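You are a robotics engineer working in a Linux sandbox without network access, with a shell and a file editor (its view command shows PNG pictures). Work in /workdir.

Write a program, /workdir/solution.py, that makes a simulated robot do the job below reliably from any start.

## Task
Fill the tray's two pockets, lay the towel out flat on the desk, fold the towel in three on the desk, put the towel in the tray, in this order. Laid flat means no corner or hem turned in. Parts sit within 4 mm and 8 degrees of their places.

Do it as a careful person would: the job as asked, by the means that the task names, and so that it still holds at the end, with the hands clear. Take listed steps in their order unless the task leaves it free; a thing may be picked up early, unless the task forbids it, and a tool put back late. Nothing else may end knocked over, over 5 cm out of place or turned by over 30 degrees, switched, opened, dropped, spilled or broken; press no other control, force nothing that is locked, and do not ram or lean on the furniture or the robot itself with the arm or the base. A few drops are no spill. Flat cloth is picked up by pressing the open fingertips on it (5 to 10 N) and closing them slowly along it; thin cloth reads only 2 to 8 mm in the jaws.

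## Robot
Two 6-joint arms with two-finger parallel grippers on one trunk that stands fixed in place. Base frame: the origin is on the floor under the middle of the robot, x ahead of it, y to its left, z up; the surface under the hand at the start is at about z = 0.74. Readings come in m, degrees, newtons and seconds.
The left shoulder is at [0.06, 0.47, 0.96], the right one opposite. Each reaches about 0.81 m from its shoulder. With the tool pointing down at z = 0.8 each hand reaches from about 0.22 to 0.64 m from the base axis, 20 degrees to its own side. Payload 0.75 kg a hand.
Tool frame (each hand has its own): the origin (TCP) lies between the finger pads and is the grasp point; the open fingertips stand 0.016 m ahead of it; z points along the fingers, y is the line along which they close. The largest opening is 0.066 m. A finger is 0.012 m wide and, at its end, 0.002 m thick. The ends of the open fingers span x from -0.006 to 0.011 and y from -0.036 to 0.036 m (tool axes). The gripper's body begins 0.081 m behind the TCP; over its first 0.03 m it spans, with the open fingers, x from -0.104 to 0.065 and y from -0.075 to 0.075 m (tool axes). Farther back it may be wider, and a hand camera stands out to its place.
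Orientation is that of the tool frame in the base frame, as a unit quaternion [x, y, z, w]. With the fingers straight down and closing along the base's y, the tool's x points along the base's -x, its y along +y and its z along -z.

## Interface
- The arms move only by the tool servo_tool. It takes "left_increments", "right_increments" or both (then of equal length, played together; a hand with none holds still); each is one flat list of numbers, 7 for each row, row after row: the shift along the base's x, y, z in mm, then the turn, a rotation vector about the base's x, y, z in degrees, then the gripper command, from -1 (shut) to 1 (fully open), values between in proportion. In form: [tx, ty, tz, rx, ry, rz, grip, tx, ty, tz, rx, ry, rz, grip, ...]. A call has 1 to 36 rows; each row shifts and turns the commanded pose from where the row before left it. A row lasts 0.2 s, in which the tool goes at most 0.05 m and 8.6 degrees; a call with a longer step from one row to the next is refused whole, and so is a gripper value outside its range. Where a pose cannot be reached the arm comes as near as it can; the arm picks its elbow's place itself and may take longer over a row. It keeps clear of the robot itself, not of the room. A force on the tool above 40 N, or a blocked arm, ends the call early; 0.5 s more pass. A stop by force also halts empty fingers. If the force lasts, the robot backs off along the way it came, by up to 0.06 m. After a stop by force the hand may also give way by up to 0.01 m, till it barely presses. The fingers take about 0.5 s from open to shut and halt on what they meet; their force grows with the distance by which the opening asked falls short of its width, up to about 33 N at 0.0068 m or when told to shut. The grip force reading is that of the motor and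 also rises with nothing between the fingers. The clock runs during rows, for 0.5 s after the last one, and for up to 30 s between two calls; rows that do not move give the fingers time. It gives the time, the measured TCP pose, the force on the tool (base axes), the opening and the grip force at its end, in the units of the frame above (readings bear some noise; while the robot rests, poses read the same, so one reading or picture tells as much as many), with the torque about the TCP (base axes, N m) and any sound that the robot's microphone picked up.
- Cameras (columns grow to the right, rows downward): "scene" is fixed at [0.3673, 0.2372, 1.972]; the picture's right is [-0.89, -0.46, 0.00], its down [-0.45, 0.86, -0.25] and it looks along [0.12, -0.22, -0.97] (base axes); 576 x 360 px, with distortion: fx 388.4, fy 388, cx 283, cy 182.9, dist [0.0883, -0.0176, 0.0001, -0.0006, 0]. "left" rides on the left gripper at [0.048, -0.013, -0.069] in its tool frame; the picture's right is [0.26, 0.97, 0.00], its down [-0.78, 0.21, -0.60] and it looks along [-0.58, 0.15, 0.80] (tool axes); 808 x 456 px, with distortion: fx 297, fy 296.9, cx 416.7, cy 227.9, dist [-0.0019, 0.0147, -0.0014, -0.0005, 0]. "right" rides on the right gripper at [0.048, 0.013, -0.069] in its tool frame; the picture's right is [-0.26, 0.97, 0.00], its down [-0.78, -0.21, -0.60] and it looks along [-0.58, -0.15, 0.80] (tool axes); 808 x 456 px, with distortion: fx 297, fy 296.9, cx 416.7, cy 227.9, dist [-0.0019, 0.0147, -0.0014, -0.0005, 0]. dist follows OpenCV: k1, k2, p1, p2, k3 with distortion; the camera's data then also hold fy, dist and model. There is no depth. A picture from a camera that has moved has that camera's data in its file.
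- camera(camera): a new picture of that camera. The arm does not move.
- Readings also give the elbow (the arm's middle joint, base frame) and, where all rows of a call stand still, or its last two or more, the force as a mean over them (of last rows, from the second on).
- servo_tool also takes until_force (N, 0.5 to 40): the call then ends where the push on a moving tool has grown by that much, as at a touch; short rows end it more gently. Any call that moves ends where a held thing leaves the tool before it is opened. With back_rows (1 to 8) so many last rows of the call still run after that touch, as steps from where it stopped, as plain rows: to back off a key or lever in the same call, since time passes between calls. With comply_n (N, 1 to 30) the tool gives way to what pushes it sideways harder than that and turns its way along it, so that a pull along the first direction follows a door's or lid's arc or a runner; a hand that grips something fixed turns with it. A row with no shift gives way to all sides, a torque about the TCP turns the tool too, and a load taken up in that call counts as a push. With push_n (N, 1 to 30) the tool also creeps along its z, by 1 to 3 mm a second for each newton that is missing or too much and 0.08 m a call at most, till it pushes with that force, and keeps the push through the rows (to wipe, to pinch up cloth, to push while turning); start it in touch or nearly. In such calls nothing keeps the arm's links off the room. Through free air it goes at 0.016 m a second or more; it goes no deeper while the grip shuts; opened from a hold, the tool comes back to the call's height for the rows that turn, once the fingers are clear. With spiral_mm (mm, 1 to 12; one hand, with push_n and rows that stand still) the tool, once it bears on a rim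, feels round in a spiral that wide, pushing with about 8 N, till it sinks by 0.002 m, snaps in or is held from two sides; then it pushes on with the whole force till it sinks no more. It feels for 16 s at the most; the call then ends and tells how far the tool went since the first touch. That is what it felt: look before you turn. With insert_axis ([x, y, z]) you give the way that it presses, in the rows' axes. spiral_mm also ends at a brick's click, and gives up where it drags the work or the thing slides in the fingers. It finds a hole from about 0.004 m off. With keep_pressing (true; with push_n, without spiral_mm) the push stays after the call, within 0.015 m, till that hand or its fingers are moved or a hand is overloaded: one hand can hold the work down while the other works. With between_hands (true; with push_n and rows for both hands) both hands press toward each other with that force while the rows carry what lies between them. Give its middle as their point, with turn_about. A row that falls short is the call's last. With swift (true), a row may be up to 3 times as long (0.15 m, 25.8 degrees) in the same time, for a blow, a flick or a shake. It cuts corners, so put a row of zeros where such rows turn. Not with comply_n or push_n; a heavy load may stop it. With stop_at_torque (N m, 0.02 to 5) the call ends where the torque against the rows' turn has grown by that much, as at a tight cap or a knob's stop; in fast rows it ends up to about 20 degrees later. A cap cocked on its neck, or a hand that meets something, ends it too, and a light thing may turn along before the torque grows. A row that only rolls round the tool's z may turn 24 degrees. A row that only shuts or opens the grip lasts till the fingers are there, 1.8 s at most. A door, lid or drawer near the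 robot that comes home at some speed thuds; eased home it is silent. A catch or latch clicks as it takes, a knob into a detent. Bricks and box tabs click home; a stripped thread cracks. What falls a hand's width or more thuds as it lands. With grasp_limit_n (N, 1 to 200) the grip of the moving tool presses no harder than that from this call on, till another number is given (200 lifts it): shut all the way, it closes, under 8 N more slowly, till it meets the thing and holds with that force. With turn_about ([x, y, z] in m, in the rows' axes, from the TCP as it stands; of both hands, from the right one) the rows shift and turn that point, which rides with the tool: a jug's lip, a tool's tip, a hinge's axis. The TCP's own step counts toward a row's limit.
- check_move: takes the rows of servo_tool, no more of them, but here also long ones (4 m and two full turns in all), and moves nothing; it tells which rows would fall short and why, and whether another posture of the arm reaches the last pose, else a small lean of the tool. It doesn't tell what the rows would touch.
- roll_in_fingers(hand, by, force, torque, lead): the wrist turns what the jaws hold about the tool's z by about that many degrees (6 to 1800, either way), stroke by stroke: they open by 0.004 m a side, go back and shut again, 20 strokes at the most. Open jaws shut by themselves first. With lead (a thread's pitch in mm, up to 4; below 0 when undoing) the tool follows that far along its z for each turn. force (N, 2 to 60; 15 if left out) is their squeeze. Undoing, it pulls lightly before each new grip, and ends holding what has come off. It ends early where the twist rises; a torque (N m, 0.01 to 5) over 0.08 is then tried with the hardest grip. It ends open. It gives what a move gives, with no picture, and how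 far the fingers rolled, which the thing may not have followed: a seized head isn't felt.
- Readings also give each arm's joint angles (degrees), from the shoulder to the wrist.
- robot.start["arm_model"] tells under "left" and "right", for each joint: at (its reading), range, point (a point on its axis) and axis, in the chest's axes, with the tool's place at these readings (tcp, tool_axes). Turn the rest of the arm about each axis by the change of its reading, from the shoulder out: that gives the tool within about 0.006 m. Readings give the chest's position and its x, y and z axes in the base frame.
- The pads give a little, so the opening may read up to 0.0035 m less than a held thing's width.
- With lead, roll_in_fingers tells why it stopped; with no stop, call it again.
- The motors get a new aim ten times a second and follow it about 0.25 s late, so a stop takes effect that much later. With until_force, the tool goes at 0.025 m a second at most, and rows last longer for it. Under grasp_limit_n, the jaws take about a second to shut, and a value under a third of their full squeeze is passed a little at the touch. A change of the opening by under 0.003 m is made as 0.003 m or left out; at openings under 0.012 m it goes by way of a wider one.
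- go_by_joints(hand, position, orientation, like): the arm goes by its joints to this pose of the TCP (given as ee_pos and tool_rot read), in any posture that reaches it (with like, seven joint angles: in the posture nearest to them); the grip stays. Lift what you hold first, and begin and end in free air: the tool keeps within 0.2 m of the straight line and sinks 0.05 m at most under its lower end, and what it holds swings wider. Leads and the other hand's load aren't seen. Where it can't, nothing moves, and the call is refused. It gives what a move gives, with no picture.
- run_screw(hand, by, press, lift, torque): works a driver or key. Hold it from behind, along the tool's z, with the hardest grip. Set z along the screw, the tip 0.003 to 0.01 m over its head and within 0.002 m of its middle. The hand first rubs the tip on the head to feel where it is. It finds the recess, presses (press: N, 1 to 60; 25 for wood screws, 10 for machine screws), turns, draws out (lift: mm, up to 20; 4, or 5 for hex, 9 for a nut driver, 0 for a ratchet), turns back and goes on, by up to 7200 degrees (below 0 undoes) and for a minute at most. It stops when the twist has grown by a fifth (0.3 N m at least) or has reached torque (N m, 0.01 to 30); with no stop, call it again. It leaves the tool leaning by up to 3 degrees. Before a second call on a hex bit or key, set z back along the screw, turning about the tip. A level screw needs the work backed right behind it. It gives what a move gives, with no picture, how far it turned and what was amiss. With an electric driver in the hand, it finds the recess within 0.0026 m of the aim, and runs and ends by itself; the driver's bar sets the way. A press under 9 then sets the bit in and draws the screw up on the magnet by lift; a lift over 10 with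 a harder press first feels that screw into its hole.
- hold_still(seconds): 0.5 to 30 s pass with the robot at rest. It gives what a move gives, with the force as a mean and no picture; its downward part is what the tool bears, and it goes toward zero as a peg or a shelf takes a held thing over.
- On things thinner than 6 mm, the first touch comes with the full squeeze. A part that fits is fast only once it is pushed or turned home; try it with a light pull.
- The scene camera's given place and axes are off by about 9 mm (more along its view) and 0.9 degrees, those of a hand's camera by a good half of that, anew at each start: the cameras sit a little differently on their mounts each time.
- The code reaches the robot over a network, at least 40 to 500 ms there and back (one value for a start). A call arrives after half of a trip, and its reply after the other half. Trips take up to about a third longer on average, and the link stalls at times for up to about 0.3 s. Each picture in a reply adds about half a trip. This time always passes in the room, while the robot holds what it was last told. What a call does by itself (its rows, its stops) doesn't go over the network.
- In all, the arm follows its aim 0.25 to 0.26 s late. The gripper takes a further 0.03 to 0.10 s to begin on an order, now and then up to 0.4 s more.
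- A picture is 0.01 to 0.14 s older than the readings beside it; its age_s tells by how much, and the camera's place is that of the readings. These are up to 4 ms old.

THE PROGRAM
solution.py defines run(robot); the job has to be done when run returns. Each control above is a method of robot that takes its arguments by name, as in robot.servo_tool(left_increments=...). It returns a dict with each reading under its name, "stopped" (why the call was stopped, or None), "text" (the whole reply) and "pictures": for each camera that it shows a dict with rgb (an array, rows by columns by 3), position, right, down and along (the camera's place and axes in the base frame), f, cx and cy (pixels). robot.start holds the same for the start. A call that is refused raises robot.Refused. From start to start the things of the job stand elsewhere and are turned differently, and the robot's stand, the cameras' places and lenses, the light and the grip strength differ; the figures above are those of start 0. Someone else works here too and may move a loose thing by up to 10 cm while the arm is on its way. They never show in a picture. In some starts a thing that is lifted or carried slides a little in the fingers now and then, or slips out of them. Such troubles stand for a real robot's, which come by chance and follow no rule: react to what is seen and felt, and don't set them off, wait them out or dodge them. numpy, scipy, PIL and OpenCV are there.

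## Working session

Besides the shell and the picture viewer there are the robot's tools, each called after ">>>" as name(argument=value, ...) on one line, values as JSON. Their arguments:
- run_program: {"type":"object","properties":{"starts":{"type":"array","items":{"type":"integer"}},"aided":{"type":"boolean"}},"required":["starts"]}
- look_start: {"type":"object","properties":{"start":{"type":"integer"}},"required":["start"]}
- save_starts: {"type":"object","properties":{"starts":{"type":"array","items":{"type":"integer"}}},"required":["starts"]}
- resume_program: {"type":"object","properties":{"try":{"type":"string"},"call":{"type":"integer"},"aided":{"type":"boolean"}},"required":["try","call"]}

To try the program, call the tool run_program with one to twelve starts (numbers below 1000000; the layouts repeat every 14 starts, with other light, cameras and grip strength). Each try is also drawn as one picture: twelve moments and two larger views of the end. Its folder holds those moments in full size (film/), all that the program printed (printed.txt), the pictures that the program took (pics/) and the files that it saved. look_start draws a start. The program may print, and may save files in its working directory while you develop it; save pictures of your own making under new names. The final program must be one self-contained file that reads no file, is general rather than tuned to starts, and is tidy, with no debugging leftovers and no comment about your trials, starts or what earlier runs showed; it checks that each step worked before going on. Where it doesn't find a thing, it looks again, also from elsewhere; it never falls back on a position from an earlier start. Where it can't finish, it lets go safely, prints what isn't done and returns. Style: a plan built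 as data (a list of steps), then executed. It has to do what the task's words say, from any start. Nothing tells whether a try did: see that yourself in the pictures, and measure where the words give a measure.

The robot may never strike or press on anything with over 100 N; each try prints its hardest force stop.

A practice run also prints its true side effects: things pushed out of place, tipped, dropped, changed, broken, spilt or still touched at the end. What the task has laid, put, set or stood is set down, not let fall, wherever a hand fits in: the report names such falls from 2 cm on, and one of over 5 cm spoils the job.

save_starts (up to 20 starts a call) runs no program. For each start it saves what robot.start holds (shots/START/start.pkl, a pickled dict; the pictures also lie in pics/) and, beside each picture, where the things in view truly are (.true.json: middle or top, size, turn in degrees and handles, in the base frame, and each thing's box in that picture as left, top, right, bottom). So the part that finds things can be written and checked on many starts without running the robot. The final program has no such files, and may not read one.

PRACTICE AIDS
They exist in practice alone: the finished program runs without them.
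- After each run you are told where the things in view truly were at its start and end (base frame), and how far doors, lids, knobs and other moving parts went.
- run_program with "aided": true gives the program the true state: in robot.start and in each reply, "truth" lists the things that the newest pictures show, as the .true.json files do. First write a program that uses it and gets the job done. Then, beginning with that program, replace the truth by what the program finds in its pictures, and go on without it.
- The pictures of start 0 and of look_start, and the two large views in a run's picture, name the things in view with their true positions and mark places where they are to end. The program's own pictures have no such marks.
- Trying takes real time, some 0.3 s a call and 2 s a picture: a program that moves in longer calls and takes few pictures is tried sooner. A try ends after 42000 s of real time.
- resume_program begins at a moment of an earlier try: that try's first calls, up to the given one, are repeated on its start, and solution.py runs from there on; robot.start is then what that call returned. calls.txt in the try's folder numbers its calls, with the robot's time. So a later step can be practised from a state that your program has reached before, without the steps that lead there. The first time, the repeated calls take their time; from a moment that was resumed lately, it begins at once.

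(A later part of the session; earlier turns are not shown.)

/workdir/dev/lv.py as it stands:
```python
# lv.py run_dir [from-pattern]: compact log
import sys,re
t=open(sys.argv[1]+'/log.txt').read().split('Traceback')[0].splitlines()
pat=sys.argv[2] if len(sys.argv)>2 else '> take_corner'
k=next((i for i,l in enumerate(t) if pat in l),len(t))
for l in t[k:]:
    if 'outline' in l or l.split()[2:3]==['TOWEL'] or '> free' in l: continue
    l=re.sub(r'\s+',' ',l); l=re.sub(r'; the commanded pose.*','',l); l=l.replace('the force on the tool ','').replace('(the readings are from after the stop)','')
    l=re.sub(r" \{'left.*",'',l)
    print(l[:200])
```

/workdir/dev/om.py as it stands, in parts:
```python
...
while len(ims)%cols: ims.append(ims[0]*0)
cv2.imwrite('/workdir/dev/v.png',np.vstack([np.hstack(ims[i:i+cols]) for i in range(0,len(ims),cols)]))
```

View /workdir/dev/v1.png

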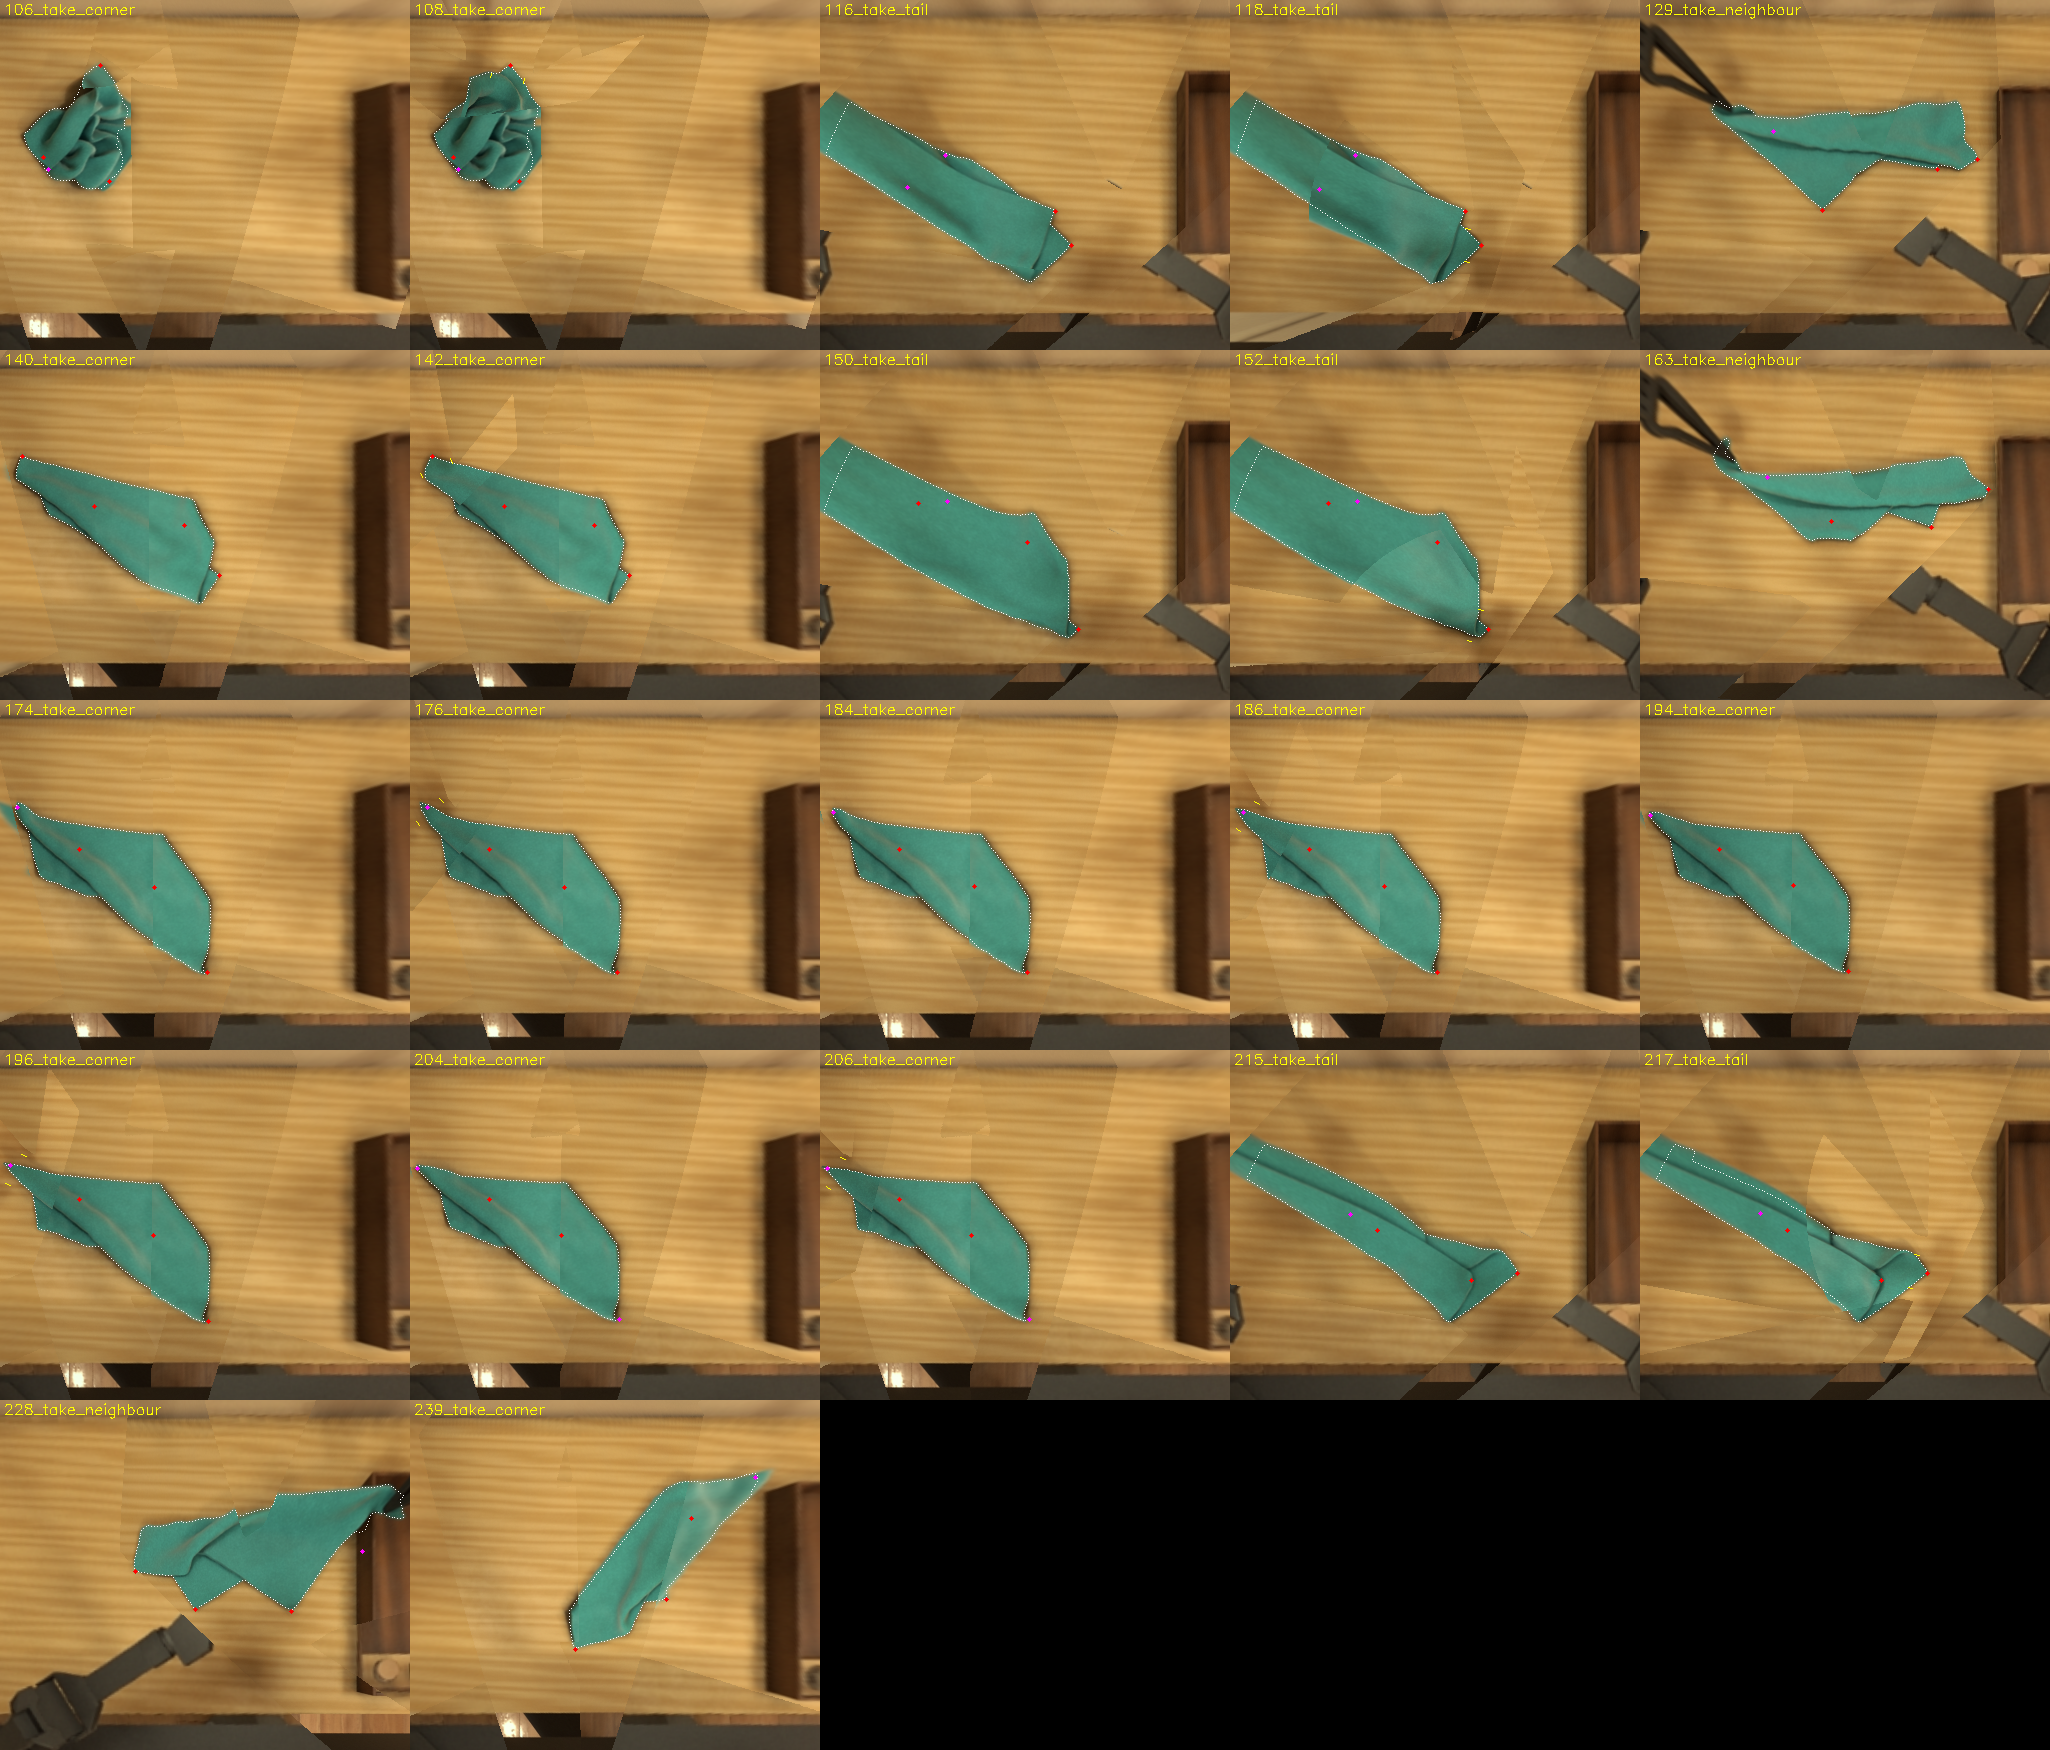

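View /workdir/dev/v2.png

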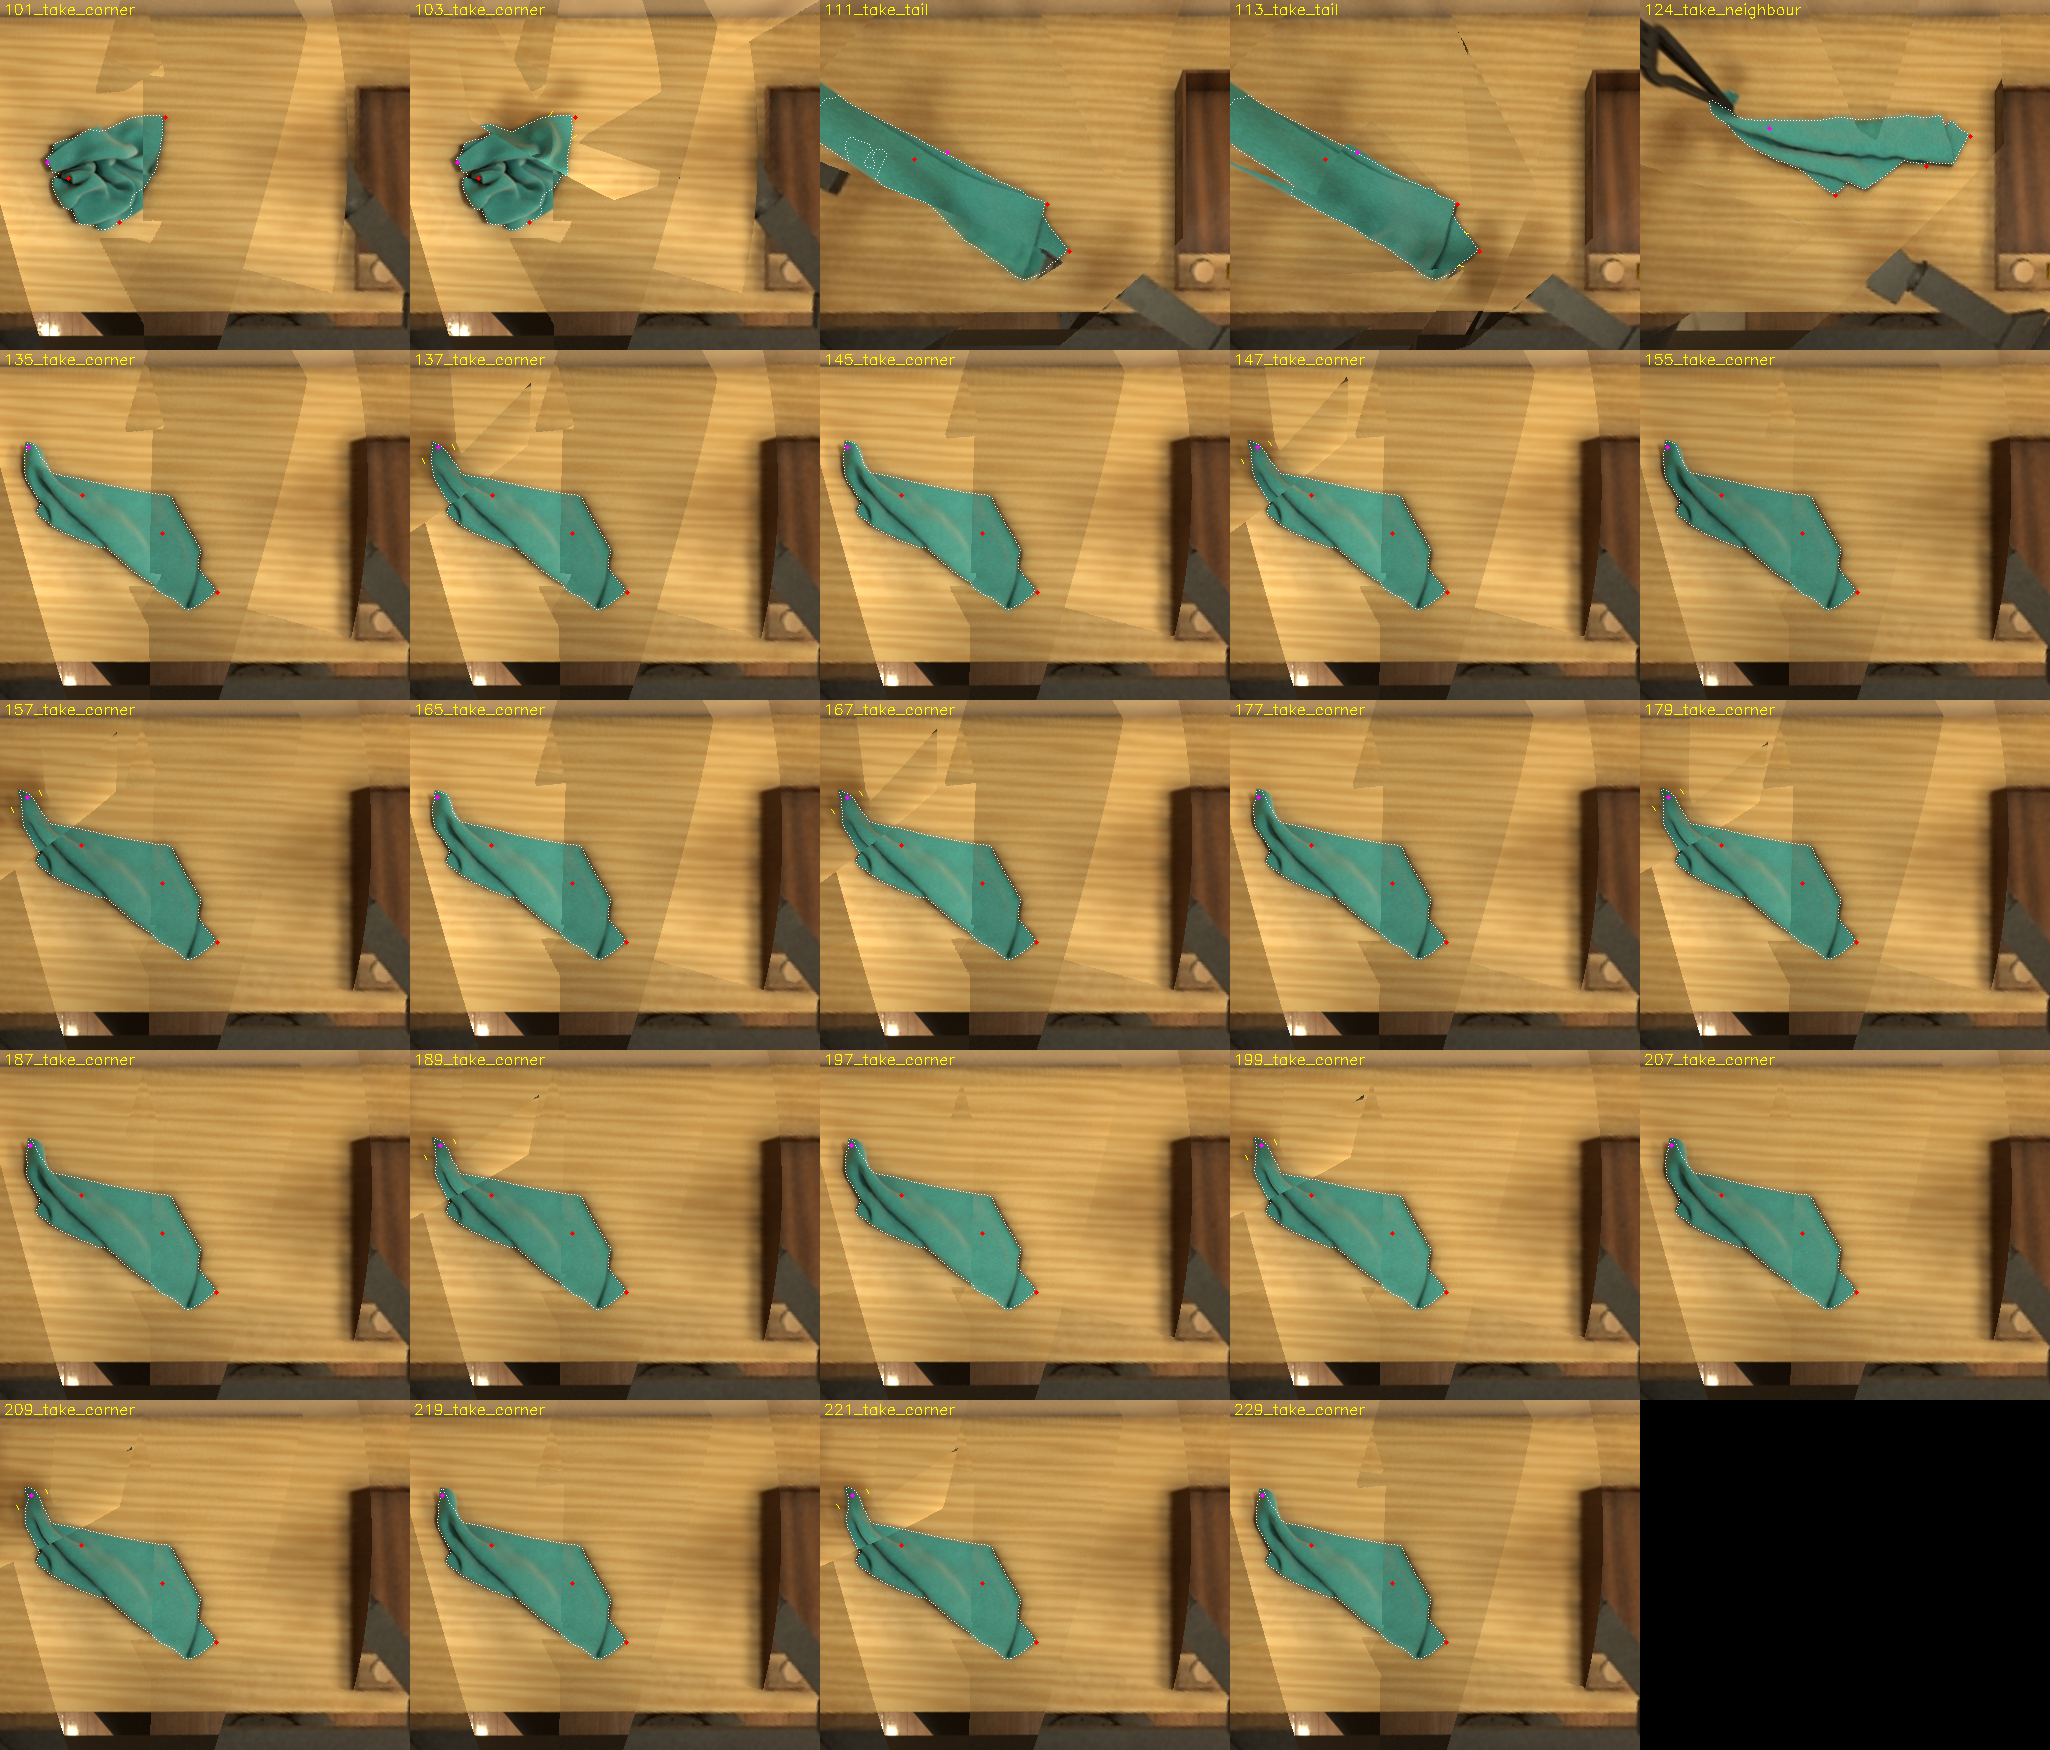

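```bash
cd /workdir && for s in 41 42 43 44; do echo == $s; python3 dev/lv.py runs/014_start$s | cut -c1-170; done; cat > dev/om2.py <<'E'
# om2.py cols files...: montage of top-down pictures
import sys,glob,cv2,numpy as np,os
cols=int(sys.argv[1]); ims=[]
for f in sys.argv[2:]:
    im=cv2.imread(f)[:350,110:520]; im=im[::-1,::-1].copy()
    cv2.putText(im,f.split('start')[-1][:-4].replace('/o',' '),(3,14),0,0.5,(0,255,255),1); ims.append(im)
while len(ims)%cols: ims.append(ims[0]*0)
cv2.imwrite('/workdir/dev/v.png',np.vstack([np.hstack(ims[i:i+cols]) for i in range(0,len(ims),cols)]))
E
python3 dev/om2.py 5 runs/014_start{33,37,41,42,43,44}/o*neigh*.png runs/014_start33/o175* runs/014_start37/o174* runs/014_start37/o186* runs/014_start43/o*flatten*; ls runs/014_start{33,37,41,42,43,44}/o*neigh*.png runs/014_start43/o*flatten* | wc -l
```

```text
== 41
 191.6 #106 > take_corner 
 196.8 #110 > haul <<run_path>.Outline object at 0x7f94465c2990>
 208.2 #113 STOPPED stopped in row 2 (left hand): changed by as much as was asked
 209.3 #114 pressed left [ 0.593 0.298 0.759 -17.847 0. 0. ] miss [-7.5 1.2 35.1] F [9.5, -3.5, -1.6]
 213.4 #115 shut True left w 4.6
 213.4 #115 > lay_aside left
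 241.5 #125 pressed left [ 0.524 0.127 0.752 -117.53 0. -0. ] miss [-1.3 0.9 6.4] F [-8.8, 7.7, 8.7]
 247.8 #126 shut True left w 5.1
 247.8 #126 > take_tail 
 255.9 #128 SHORT s far as the arm can: row 16 (row 16: the arm is stretched; short by 0.012 m and 4.0 degrees) | right_ee_pos: [0.2593, -0.4929, 1.0889] | right_tool_rot
 270.6 #135 pressed right [ 0.368 0.041 0.753 28.804 3.505 1.927] miss [ 3.3 -1. 7.1] F [-3.0, -5.1, 10.9]
 274.7 #136 shut True right w 7.3
 274.7 #136 > take_neighbour 
 282.2 #138 STOPPED stopped in row 14 (left hand): changed by as much as was asked
 283.4 #140 after stretch 0.375 TOWEL open 0.26 top 1.054 [[0.329, -0.215, 0.929], [0.343, -0.249, 0.974], [0.312, 0.107, 1.03], [0.302, 0.122, 1.054]]
 293.4 #146 Could not take a neighbouring corner: the towel offers no hold where one is needed.
 296.1 #147 > lay_aside left
 316.4 #153 > take_corner 
 331.4 #160 pressed left [ 0.606 0.433 0.752 39.648 0. 0. ] miss [-2.2 -0.1 4.7] F [-6.0, 1.5, 8.5]
 335.5 #161 shut True left w 4.9
 335.5 #161 > take_tail 
 344.7 #163 SHORT s far as the arm can: row 22 (row 22: the arm is stretched; short by 0.011 m and 1.0 degrees) | right_ee_pos: [0.2593, -0.4919, 1.0891] | right_tool_rot
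 359.8 #170 pressed right [ 0.413 0.038 0.753 89.435 0.118 11.999] miss [-1.7 2.5 6.4] F [0.0, -0.7, 5.8]
 364.5 #171 shut True right w 4.3
 364.5 #171 > take_neighbour 
 369.5 #173 STOPPED stopped in row 1 (left hand): changed by as much as was asked
 370.6 #175 after stretch 0.270 TOWEL open 0.3 top 1.061 [[0.375, -0.186, 0.836], [0.306, -0.208, 1.061], [0.32, 0.055, 1.03], [0.318, 0.058, 1.046]]
 370.6 #175 Could not take a neighbouring corner: the hands do not hold opposite corners.
 372.8 #176 > lay_aside right
 390.3 #182 > take_corner 
 394.2 #186 > haul <<run_path>.Outline object at 0x7f9445f95ef0>
 405.5 #189 STOPPED stopped in row 1 (left hand): changed by as much as was asked
 406.7 #190 pressed left [ 0.47 0.066 0.759 -44.573 0. 0. ] miss [-3.8 3. 45.7] F [1.4, -2.0, 2.2]
 414.2 #193 shut False left w 30.0
 414.2 #193 Could not take a corner of the towel: the fingers get no hold of the towel.
 416.9 #195 > take_corner 
 420.8 #199 > haul <<run_path>.Outline object at 0x7f9445f960b0>
 431.4 #202 STOPPED stopped in row 1 (left hand): changed by as much as was asked
 432.5 #203 pressed left [ 0.47 0.071 0.759 -44.286 0. 0. ] miss [-3.5 7. 54.5] F [4.2, -4.1, 2.3]
 439.7 #206 shut False left w 30.0
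 439.7 #206 Could not take a corner of the towel: the fingers get no hold of the towel.
 442.4 #208 > take_corner 
 446.4 #212 > haul <<run_path>.Outline object at 0x7f9445b0bc70>
 457.1 #215 STOPPED stopped in row 1 (left hand): changed by as much as was asked
 458.2 #216 pressed left [ 0.47 0.071 0.759 -44.286 0. 0. ] miss [-5.9 7.8 50.1] F [-0.4, 1.4, -1.3]
 466.1 #219 shut False left w 30.0
 466.1 #219 Could not take a corner of the towel: the fingers get no hold of the towel.
 468.7 #221 > take_corner 
 472.6 #222 
== 42
 162.0 #102 > take_corner 
 167.0 #106 > haul <<run_path>.Outline object at 0x7f946108d810>
 176.5 #109 STOPPED stopped in row 2 (left hand): changed by as much as was asked
 177.3 #110 pressed left [ 0.581 0.302 0.759 -17.833 0. 0. ] miss [-2.8 0.8 45.4] F [-1.7, 1.3, 2.0]
 195.4 #111 shut True left w 3.8
 195.4 #111 > lay_aside left
 198.7 #112 STOPPED stopped in row 9 (left hand): the held thing left the tool
 198.7 #112 Could not take a corner of the towel: stopped in row 9 (left hand): the held thing left the tool
 201.1 #114 > take_corner 
 230.5 #138 Could not take a corner of the towel: the fingers get no hold of the towel.
 234.0 #140 > take_corner 
 261.2 #164 Could not take a corner of the towel: the fingers get no hold of the towel.
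 264.6 #166 > take_corner 
 291.6 #190 Could not take a corner of the towel: the fingers get no hold of the towel.
 295.1 #192 > take_corner 
 322.2 #216 Could not take a corner of the towel: the fingers get no hold of the towel.
 325.6 #218 > take_corner 
 352.4 #242 Could not take a corner of the towel: the fingers get no hold of the towel.
 355.8 #244 Not done: take a corner of the towel; take the opposite corner; take a neighbouring corner; spread the towel; lay the towel flat; fold the near third over; fo
== 43
 185.6 #94 > take_corner 
 201.3 #101 pressed left [ 0.616 0.219 0.753 -46.71 5.485 -5.823] miss [2. 3.1 5.3] F [-13.3, 5.8, 10.9]
 204.9 #102 shut True left w 4.5
 204.9 #102 > take_tail 
 230.4 #111 pressed right [ 0.3 0.016 0.752 26.401 0. 0. ] miss [ 0.4 -1.3 7.5] F [-4.2, -8.9, 12.4]
 234.6 #112 shut True right w 6.1
 234.6 #112 > take_neighbour 
 242.7 #114 STOPPED stopped in row 11 (left hand): changed by as much as was asked
 243.9 #116 after stretch 0.412 TOWEL open 0.16 top 1.046 [[0.271, -0.279, 1.014], [0.312, -0.168, 0.917], [0.295, 0.125, 1.04], [0.257, 0.061, 0.833]]
 262.6 #125 pressed right [ 0.396 0.092 0.753 40.581 21.48 11.815] miss [-0.7 1.4 6.5] F [-8.5, -14.3, 8.9]
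 266.0 #126 shut True right w 4.0
 266.0 #126 > spread 
 271.0 #127 SHORT s far as the arm can: row 19 (row 19: the arm is stretched; short by 0.009 m and 0.0 degrees) | left joints allow a turn about the tool's z of: [130.0, 
 272.6 #128 STOPPED stopped in row 3 (left hand): changed by as much as was asked
 274.1 #130 after stretch 0.186 TOWEL open 0.12 top 1.211 [[0.422, -0.085, 0.811], [0.36, 0.107, 0.857], [0.39, 0.061, 1.211], [0.382, -0.1, 1.197]]
 274.1 #130 > lay_away 0.186
 281.3 #132 > flatten 
 294.1 #140 pressed left [ 0.39 0.167 0.753 -104.838 1.76 -12.88 ] miss [-2.1 1.9 5.7] F [-7.6, 7.6, 17.2]
 294.1 #140 pressed right [ 0.358 -0.061 0.753 94.107 4.128 12.327] miss [-1.4 -5.3 5.6] F [-9.4, -16.9, 20.9]
 297.7 #141 shut True left w 5.6 right w 4.7
 302.4 #142 > lay_away 0.222
 321.2 #152 pressed left [ 0.292 0.077 0.753 -84.705 6.086 -11.487] miss [-0.5 5.4 6.3] F [-4.9, 13.4, 24.3]
 321.2 #152 pressed right [ 0.336 -0.147 0.753 120.552 -1.794 12.876] miss [-3. -3.4 5.7] F [-5.1, -8.9, 25.0]
 325.1 #153 shut True left w 3.8 right w 4.3
 352.4 #164 pressed left [ 0.276 0.105 0.753 -93.73 4.209 -12.3 ] miss [-0.1 2.4 6.1] F [-4.0, 10.0, 22.4]
 352.4 #164 pressed right [ 0.279 -0.111 0.753 102.872 2.201 12.812] miss [-1.2 -3.3 5.9] F [-4.4, -11.4, 25.7]
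 353.9 #165 STOPPED stopped in row 3 (right hand): passed its limit at 50 N 
 357.8 #167 shut False left w 30.2 right w 29.9
 360.6 #171 Could not lay the towel flat: the towel offers no hold where one is needed.
 366.2 #173 > take_corner 
 377.6 #180 pressed left [ 0.255 -0.123 0.753 -118.06 -8.467 -15.884] miss [ 2.2 -1.3 8.2] F [-4.2, 11.4, 7.9]
 388.0 #181 shut True left w 4.3
 388.0 #181 > take_tail 
 413.2 #190 pressed right [ 0.407 0.006 0.753 59.549 1.014 1.724] miss [-0. -0.6 7.6] F [-6.9, -11.1, 10.8]
 416.9 #191 STOPPED stopped in row 6 (right hand): the held thing left the tool
 420.7 #193 shut False right w 30.1
 430.9 #199 pressed right [ 0.402 0.003 0.752 61.296 0. 0. ] miss [-0.1 -0.8 5.7] F [-7.4, -10.8, 11.1]
 435.7 #200 shut True right w 5.8
 435.7 #200 > take_neighbour 
 442.6 #202 STOPPED stopped in row 11 (left hand): changed by as much as was asked
 443.8 #204 after stretch 0.369 TOWEL open 0.28 top 1.056 [[0.269, -0.238, 1.009], [0.255, -0.255, 1.037], [0.183, 0.054, 0.829], [0.278, 0.107, 1.02]]
 443.8 #204 Could not take a neighbouring corner: the hands do not hold opposite corners.
 446.3 #205 > lay_aside right
 464.3 #211 > take_corner 
 468.2 #215 > haul <<run_path>.Outline object at 0x7fba90185640>
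 475.0 #216 
== 44
 260.2 #136 > take_corner 
 274.0 #143 pressed left [ 0.676 0.311 0.753 -20.068 15.029 -5.49 ] miss [2.1 0.2 7.2] F [-7.1, 2.5, 8.0]
 277.6 #144 shut True left w 4.8
 277.6 #144 > take_tail 
 301.8 #153 pressed right [ 0.292 0.012 0.752 45.895 0. 0. ] miss [ 0.6 -2.3 5.1] F [-3.6, -9.5, 13.5]
 306.6 #154 shut True right w 3.7
 306.6 #154 > take_neighbour 
 313.0 #157 after stretch 0.460 TOWEL open 0.14 top 1.054 [[0.253, -0.306, 1.033], [0.285, -0.124, 0.867], [0.299, 0.149, 1.034], [0.259, 0.042, 0.864]]
 335.8 #171 pressed right [ 0.428 0.096 0.753 54.853 20.207 20.017] miss [1.5 0.2 8.9] F [-8.2, -15.6, 11.2]
 339.0 #172 shut True right w 5.8
 339.0 #172 > spread 
 346.9 #174 STOPPED stopped in row 2 (right hand): the held thing left the tool
 346.9 #174 Could not spread the towel: stopped in row 2 (right hand): the held thing left the tool
 348.5 #175 > lay_aside left
 366.7 #181 > take_corner 
 381.0 #188 pressed left [ 0.602 0.446 0.752 44.345 0. 0. ] miss [-1.2 1.7 3.5] F [-3.4, 0.1, 9.2]
 393.8 #191 shut False left w 30.4
 409.4 #198 pressed left [ 0.599 0.453 0.752 52.566 0. 0. ] miss [-4.5 -0.1 3.5] F [-17.1, 1.0, 12.4]
 421.9 #201 shut False left w 30.0
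 437.8 #208 pressed left [ 0.597 0.461 0.752 56.91 0. 0. ] miss [-3.8 2.3 3.4] F [-7.2, 1.4, 7.8]
 449.8 #211 shut False left w 29.8
 466.1 #218 pressed left [ 0.593 0.468 0.752 59.09 0. 0. ] miss [-0.5 -0.3 3.2] F [-4.1, -0.4, 8.6]
 475.3 #219 
20[ WARN:0@0.095] global loadsave.cpp:275 findDecoder imread_('runs/014_start42/o*neigh*.png'): can't open/read file: check file path/integrity
Traceback (most recent call last):
  File "/workdir/dev/om2.py", line 5, in <module>
    im=cv2.imread(f)[:350,110:520]; im=im[::-1,::-1].copy()
       ~~~~~~~~~~~~~^^^^^^^^^^^^^^
TypeError: 'NoneType' object is not subscriptable
ls: cannot access 'runs/014_start42/o*neigh*.png': No such file or directory
```

View /workdir/dev/v.png

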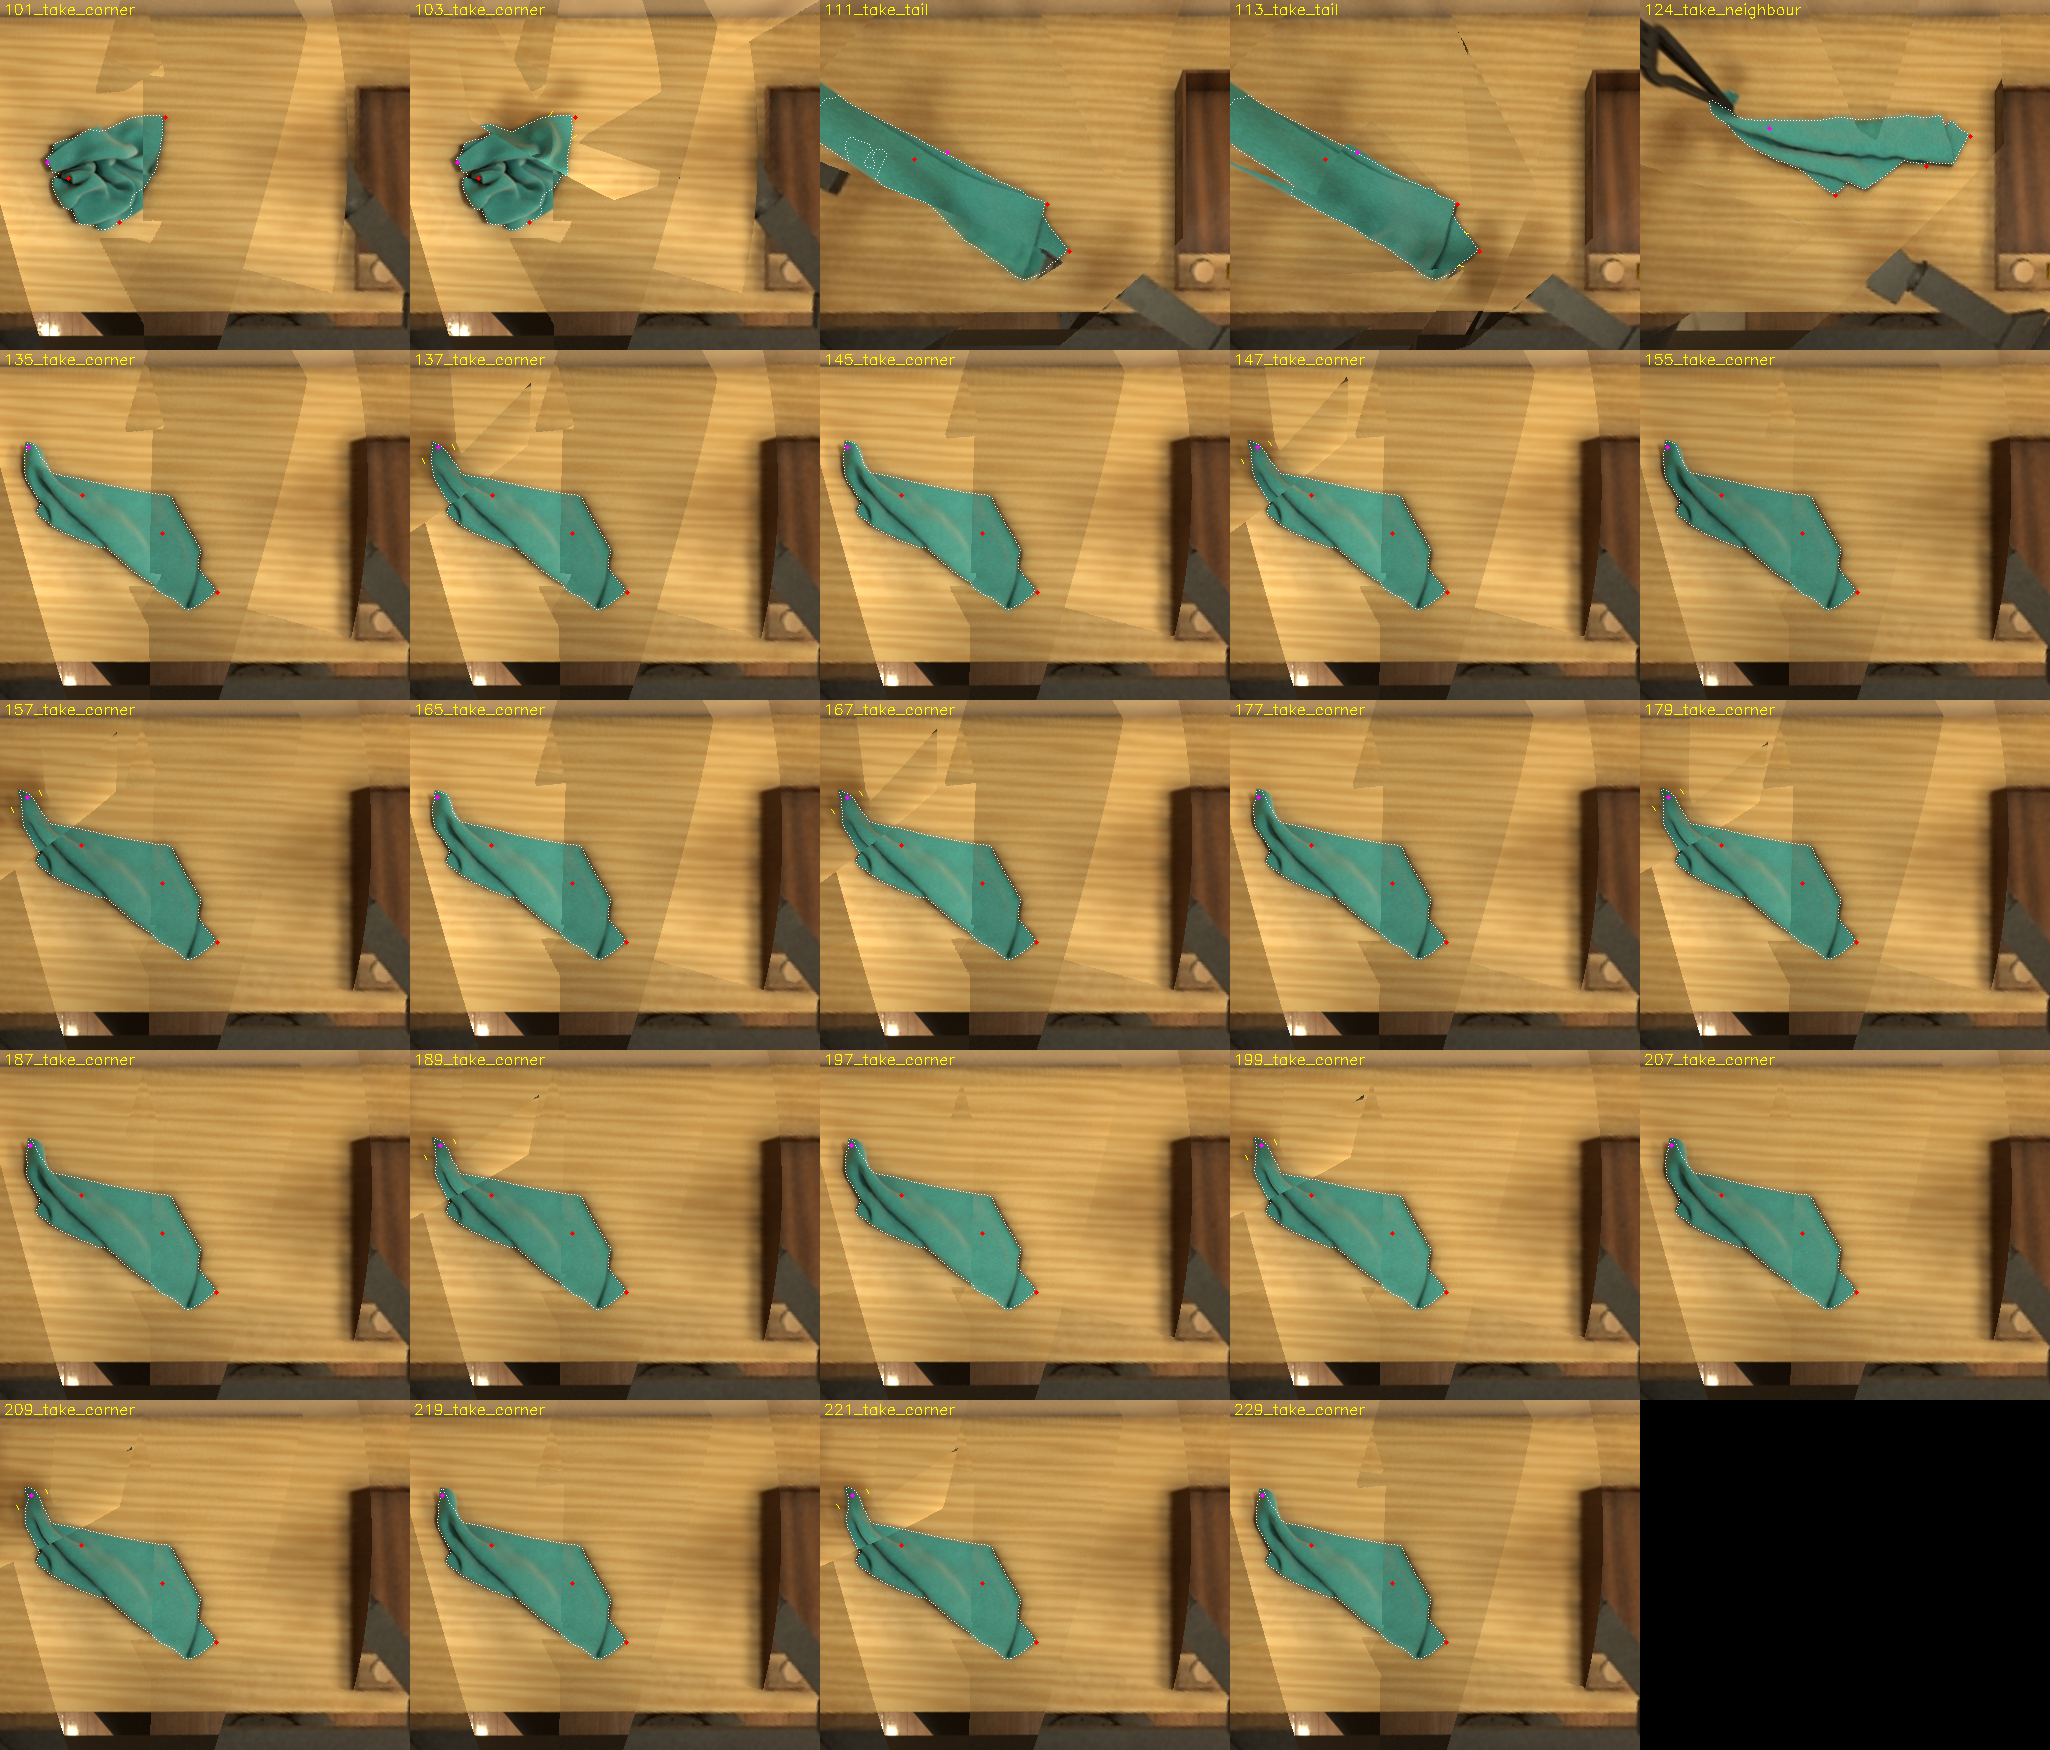

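```bash
cd /workdir && sed -i "s/^cols=int(sys.argv\[1\]); ims=\[\]/cols=int(sys.argv[1]); ims=[]; os.system('rm -f \/workdir\/dev\/v.png'); sys.argv=sys.argv[:2]+[f for f in sys.argv[2:] if os.path.exists(f)]/" dev/om2.py && python3 dev/om2.py 5 runs/014_start{33,37,41,43,44}/o*neigh*.png runs/014_start33/o175* runs/014_start37/o174* runs/014_start37/o186* runs/014_start43/o{136,147,159,171}*flatten* runs/014_start42/o{106,118,120}*; ls runs/014_start43/o*flatten*; ls runs/014_start42/o* | head -4
```

```text
runs/014_start43/o136_flatten.png
runs/014_start43/o139_flatten.png
runs/014_start43/o148_flatten.png
runs/014_start43/o151_flatten.png
runs/014_start43/o160_flatten.png
runs/014_start43/o163_flatten.png
runs/014_start43/o171_flatten.png
runs/014_start42/o106_take_corner.png
runs/014_start42/o118_take_corner.png
runs/014_start42/o120_take_corner.png
runs/014_start42/o124_take_corner.png
```

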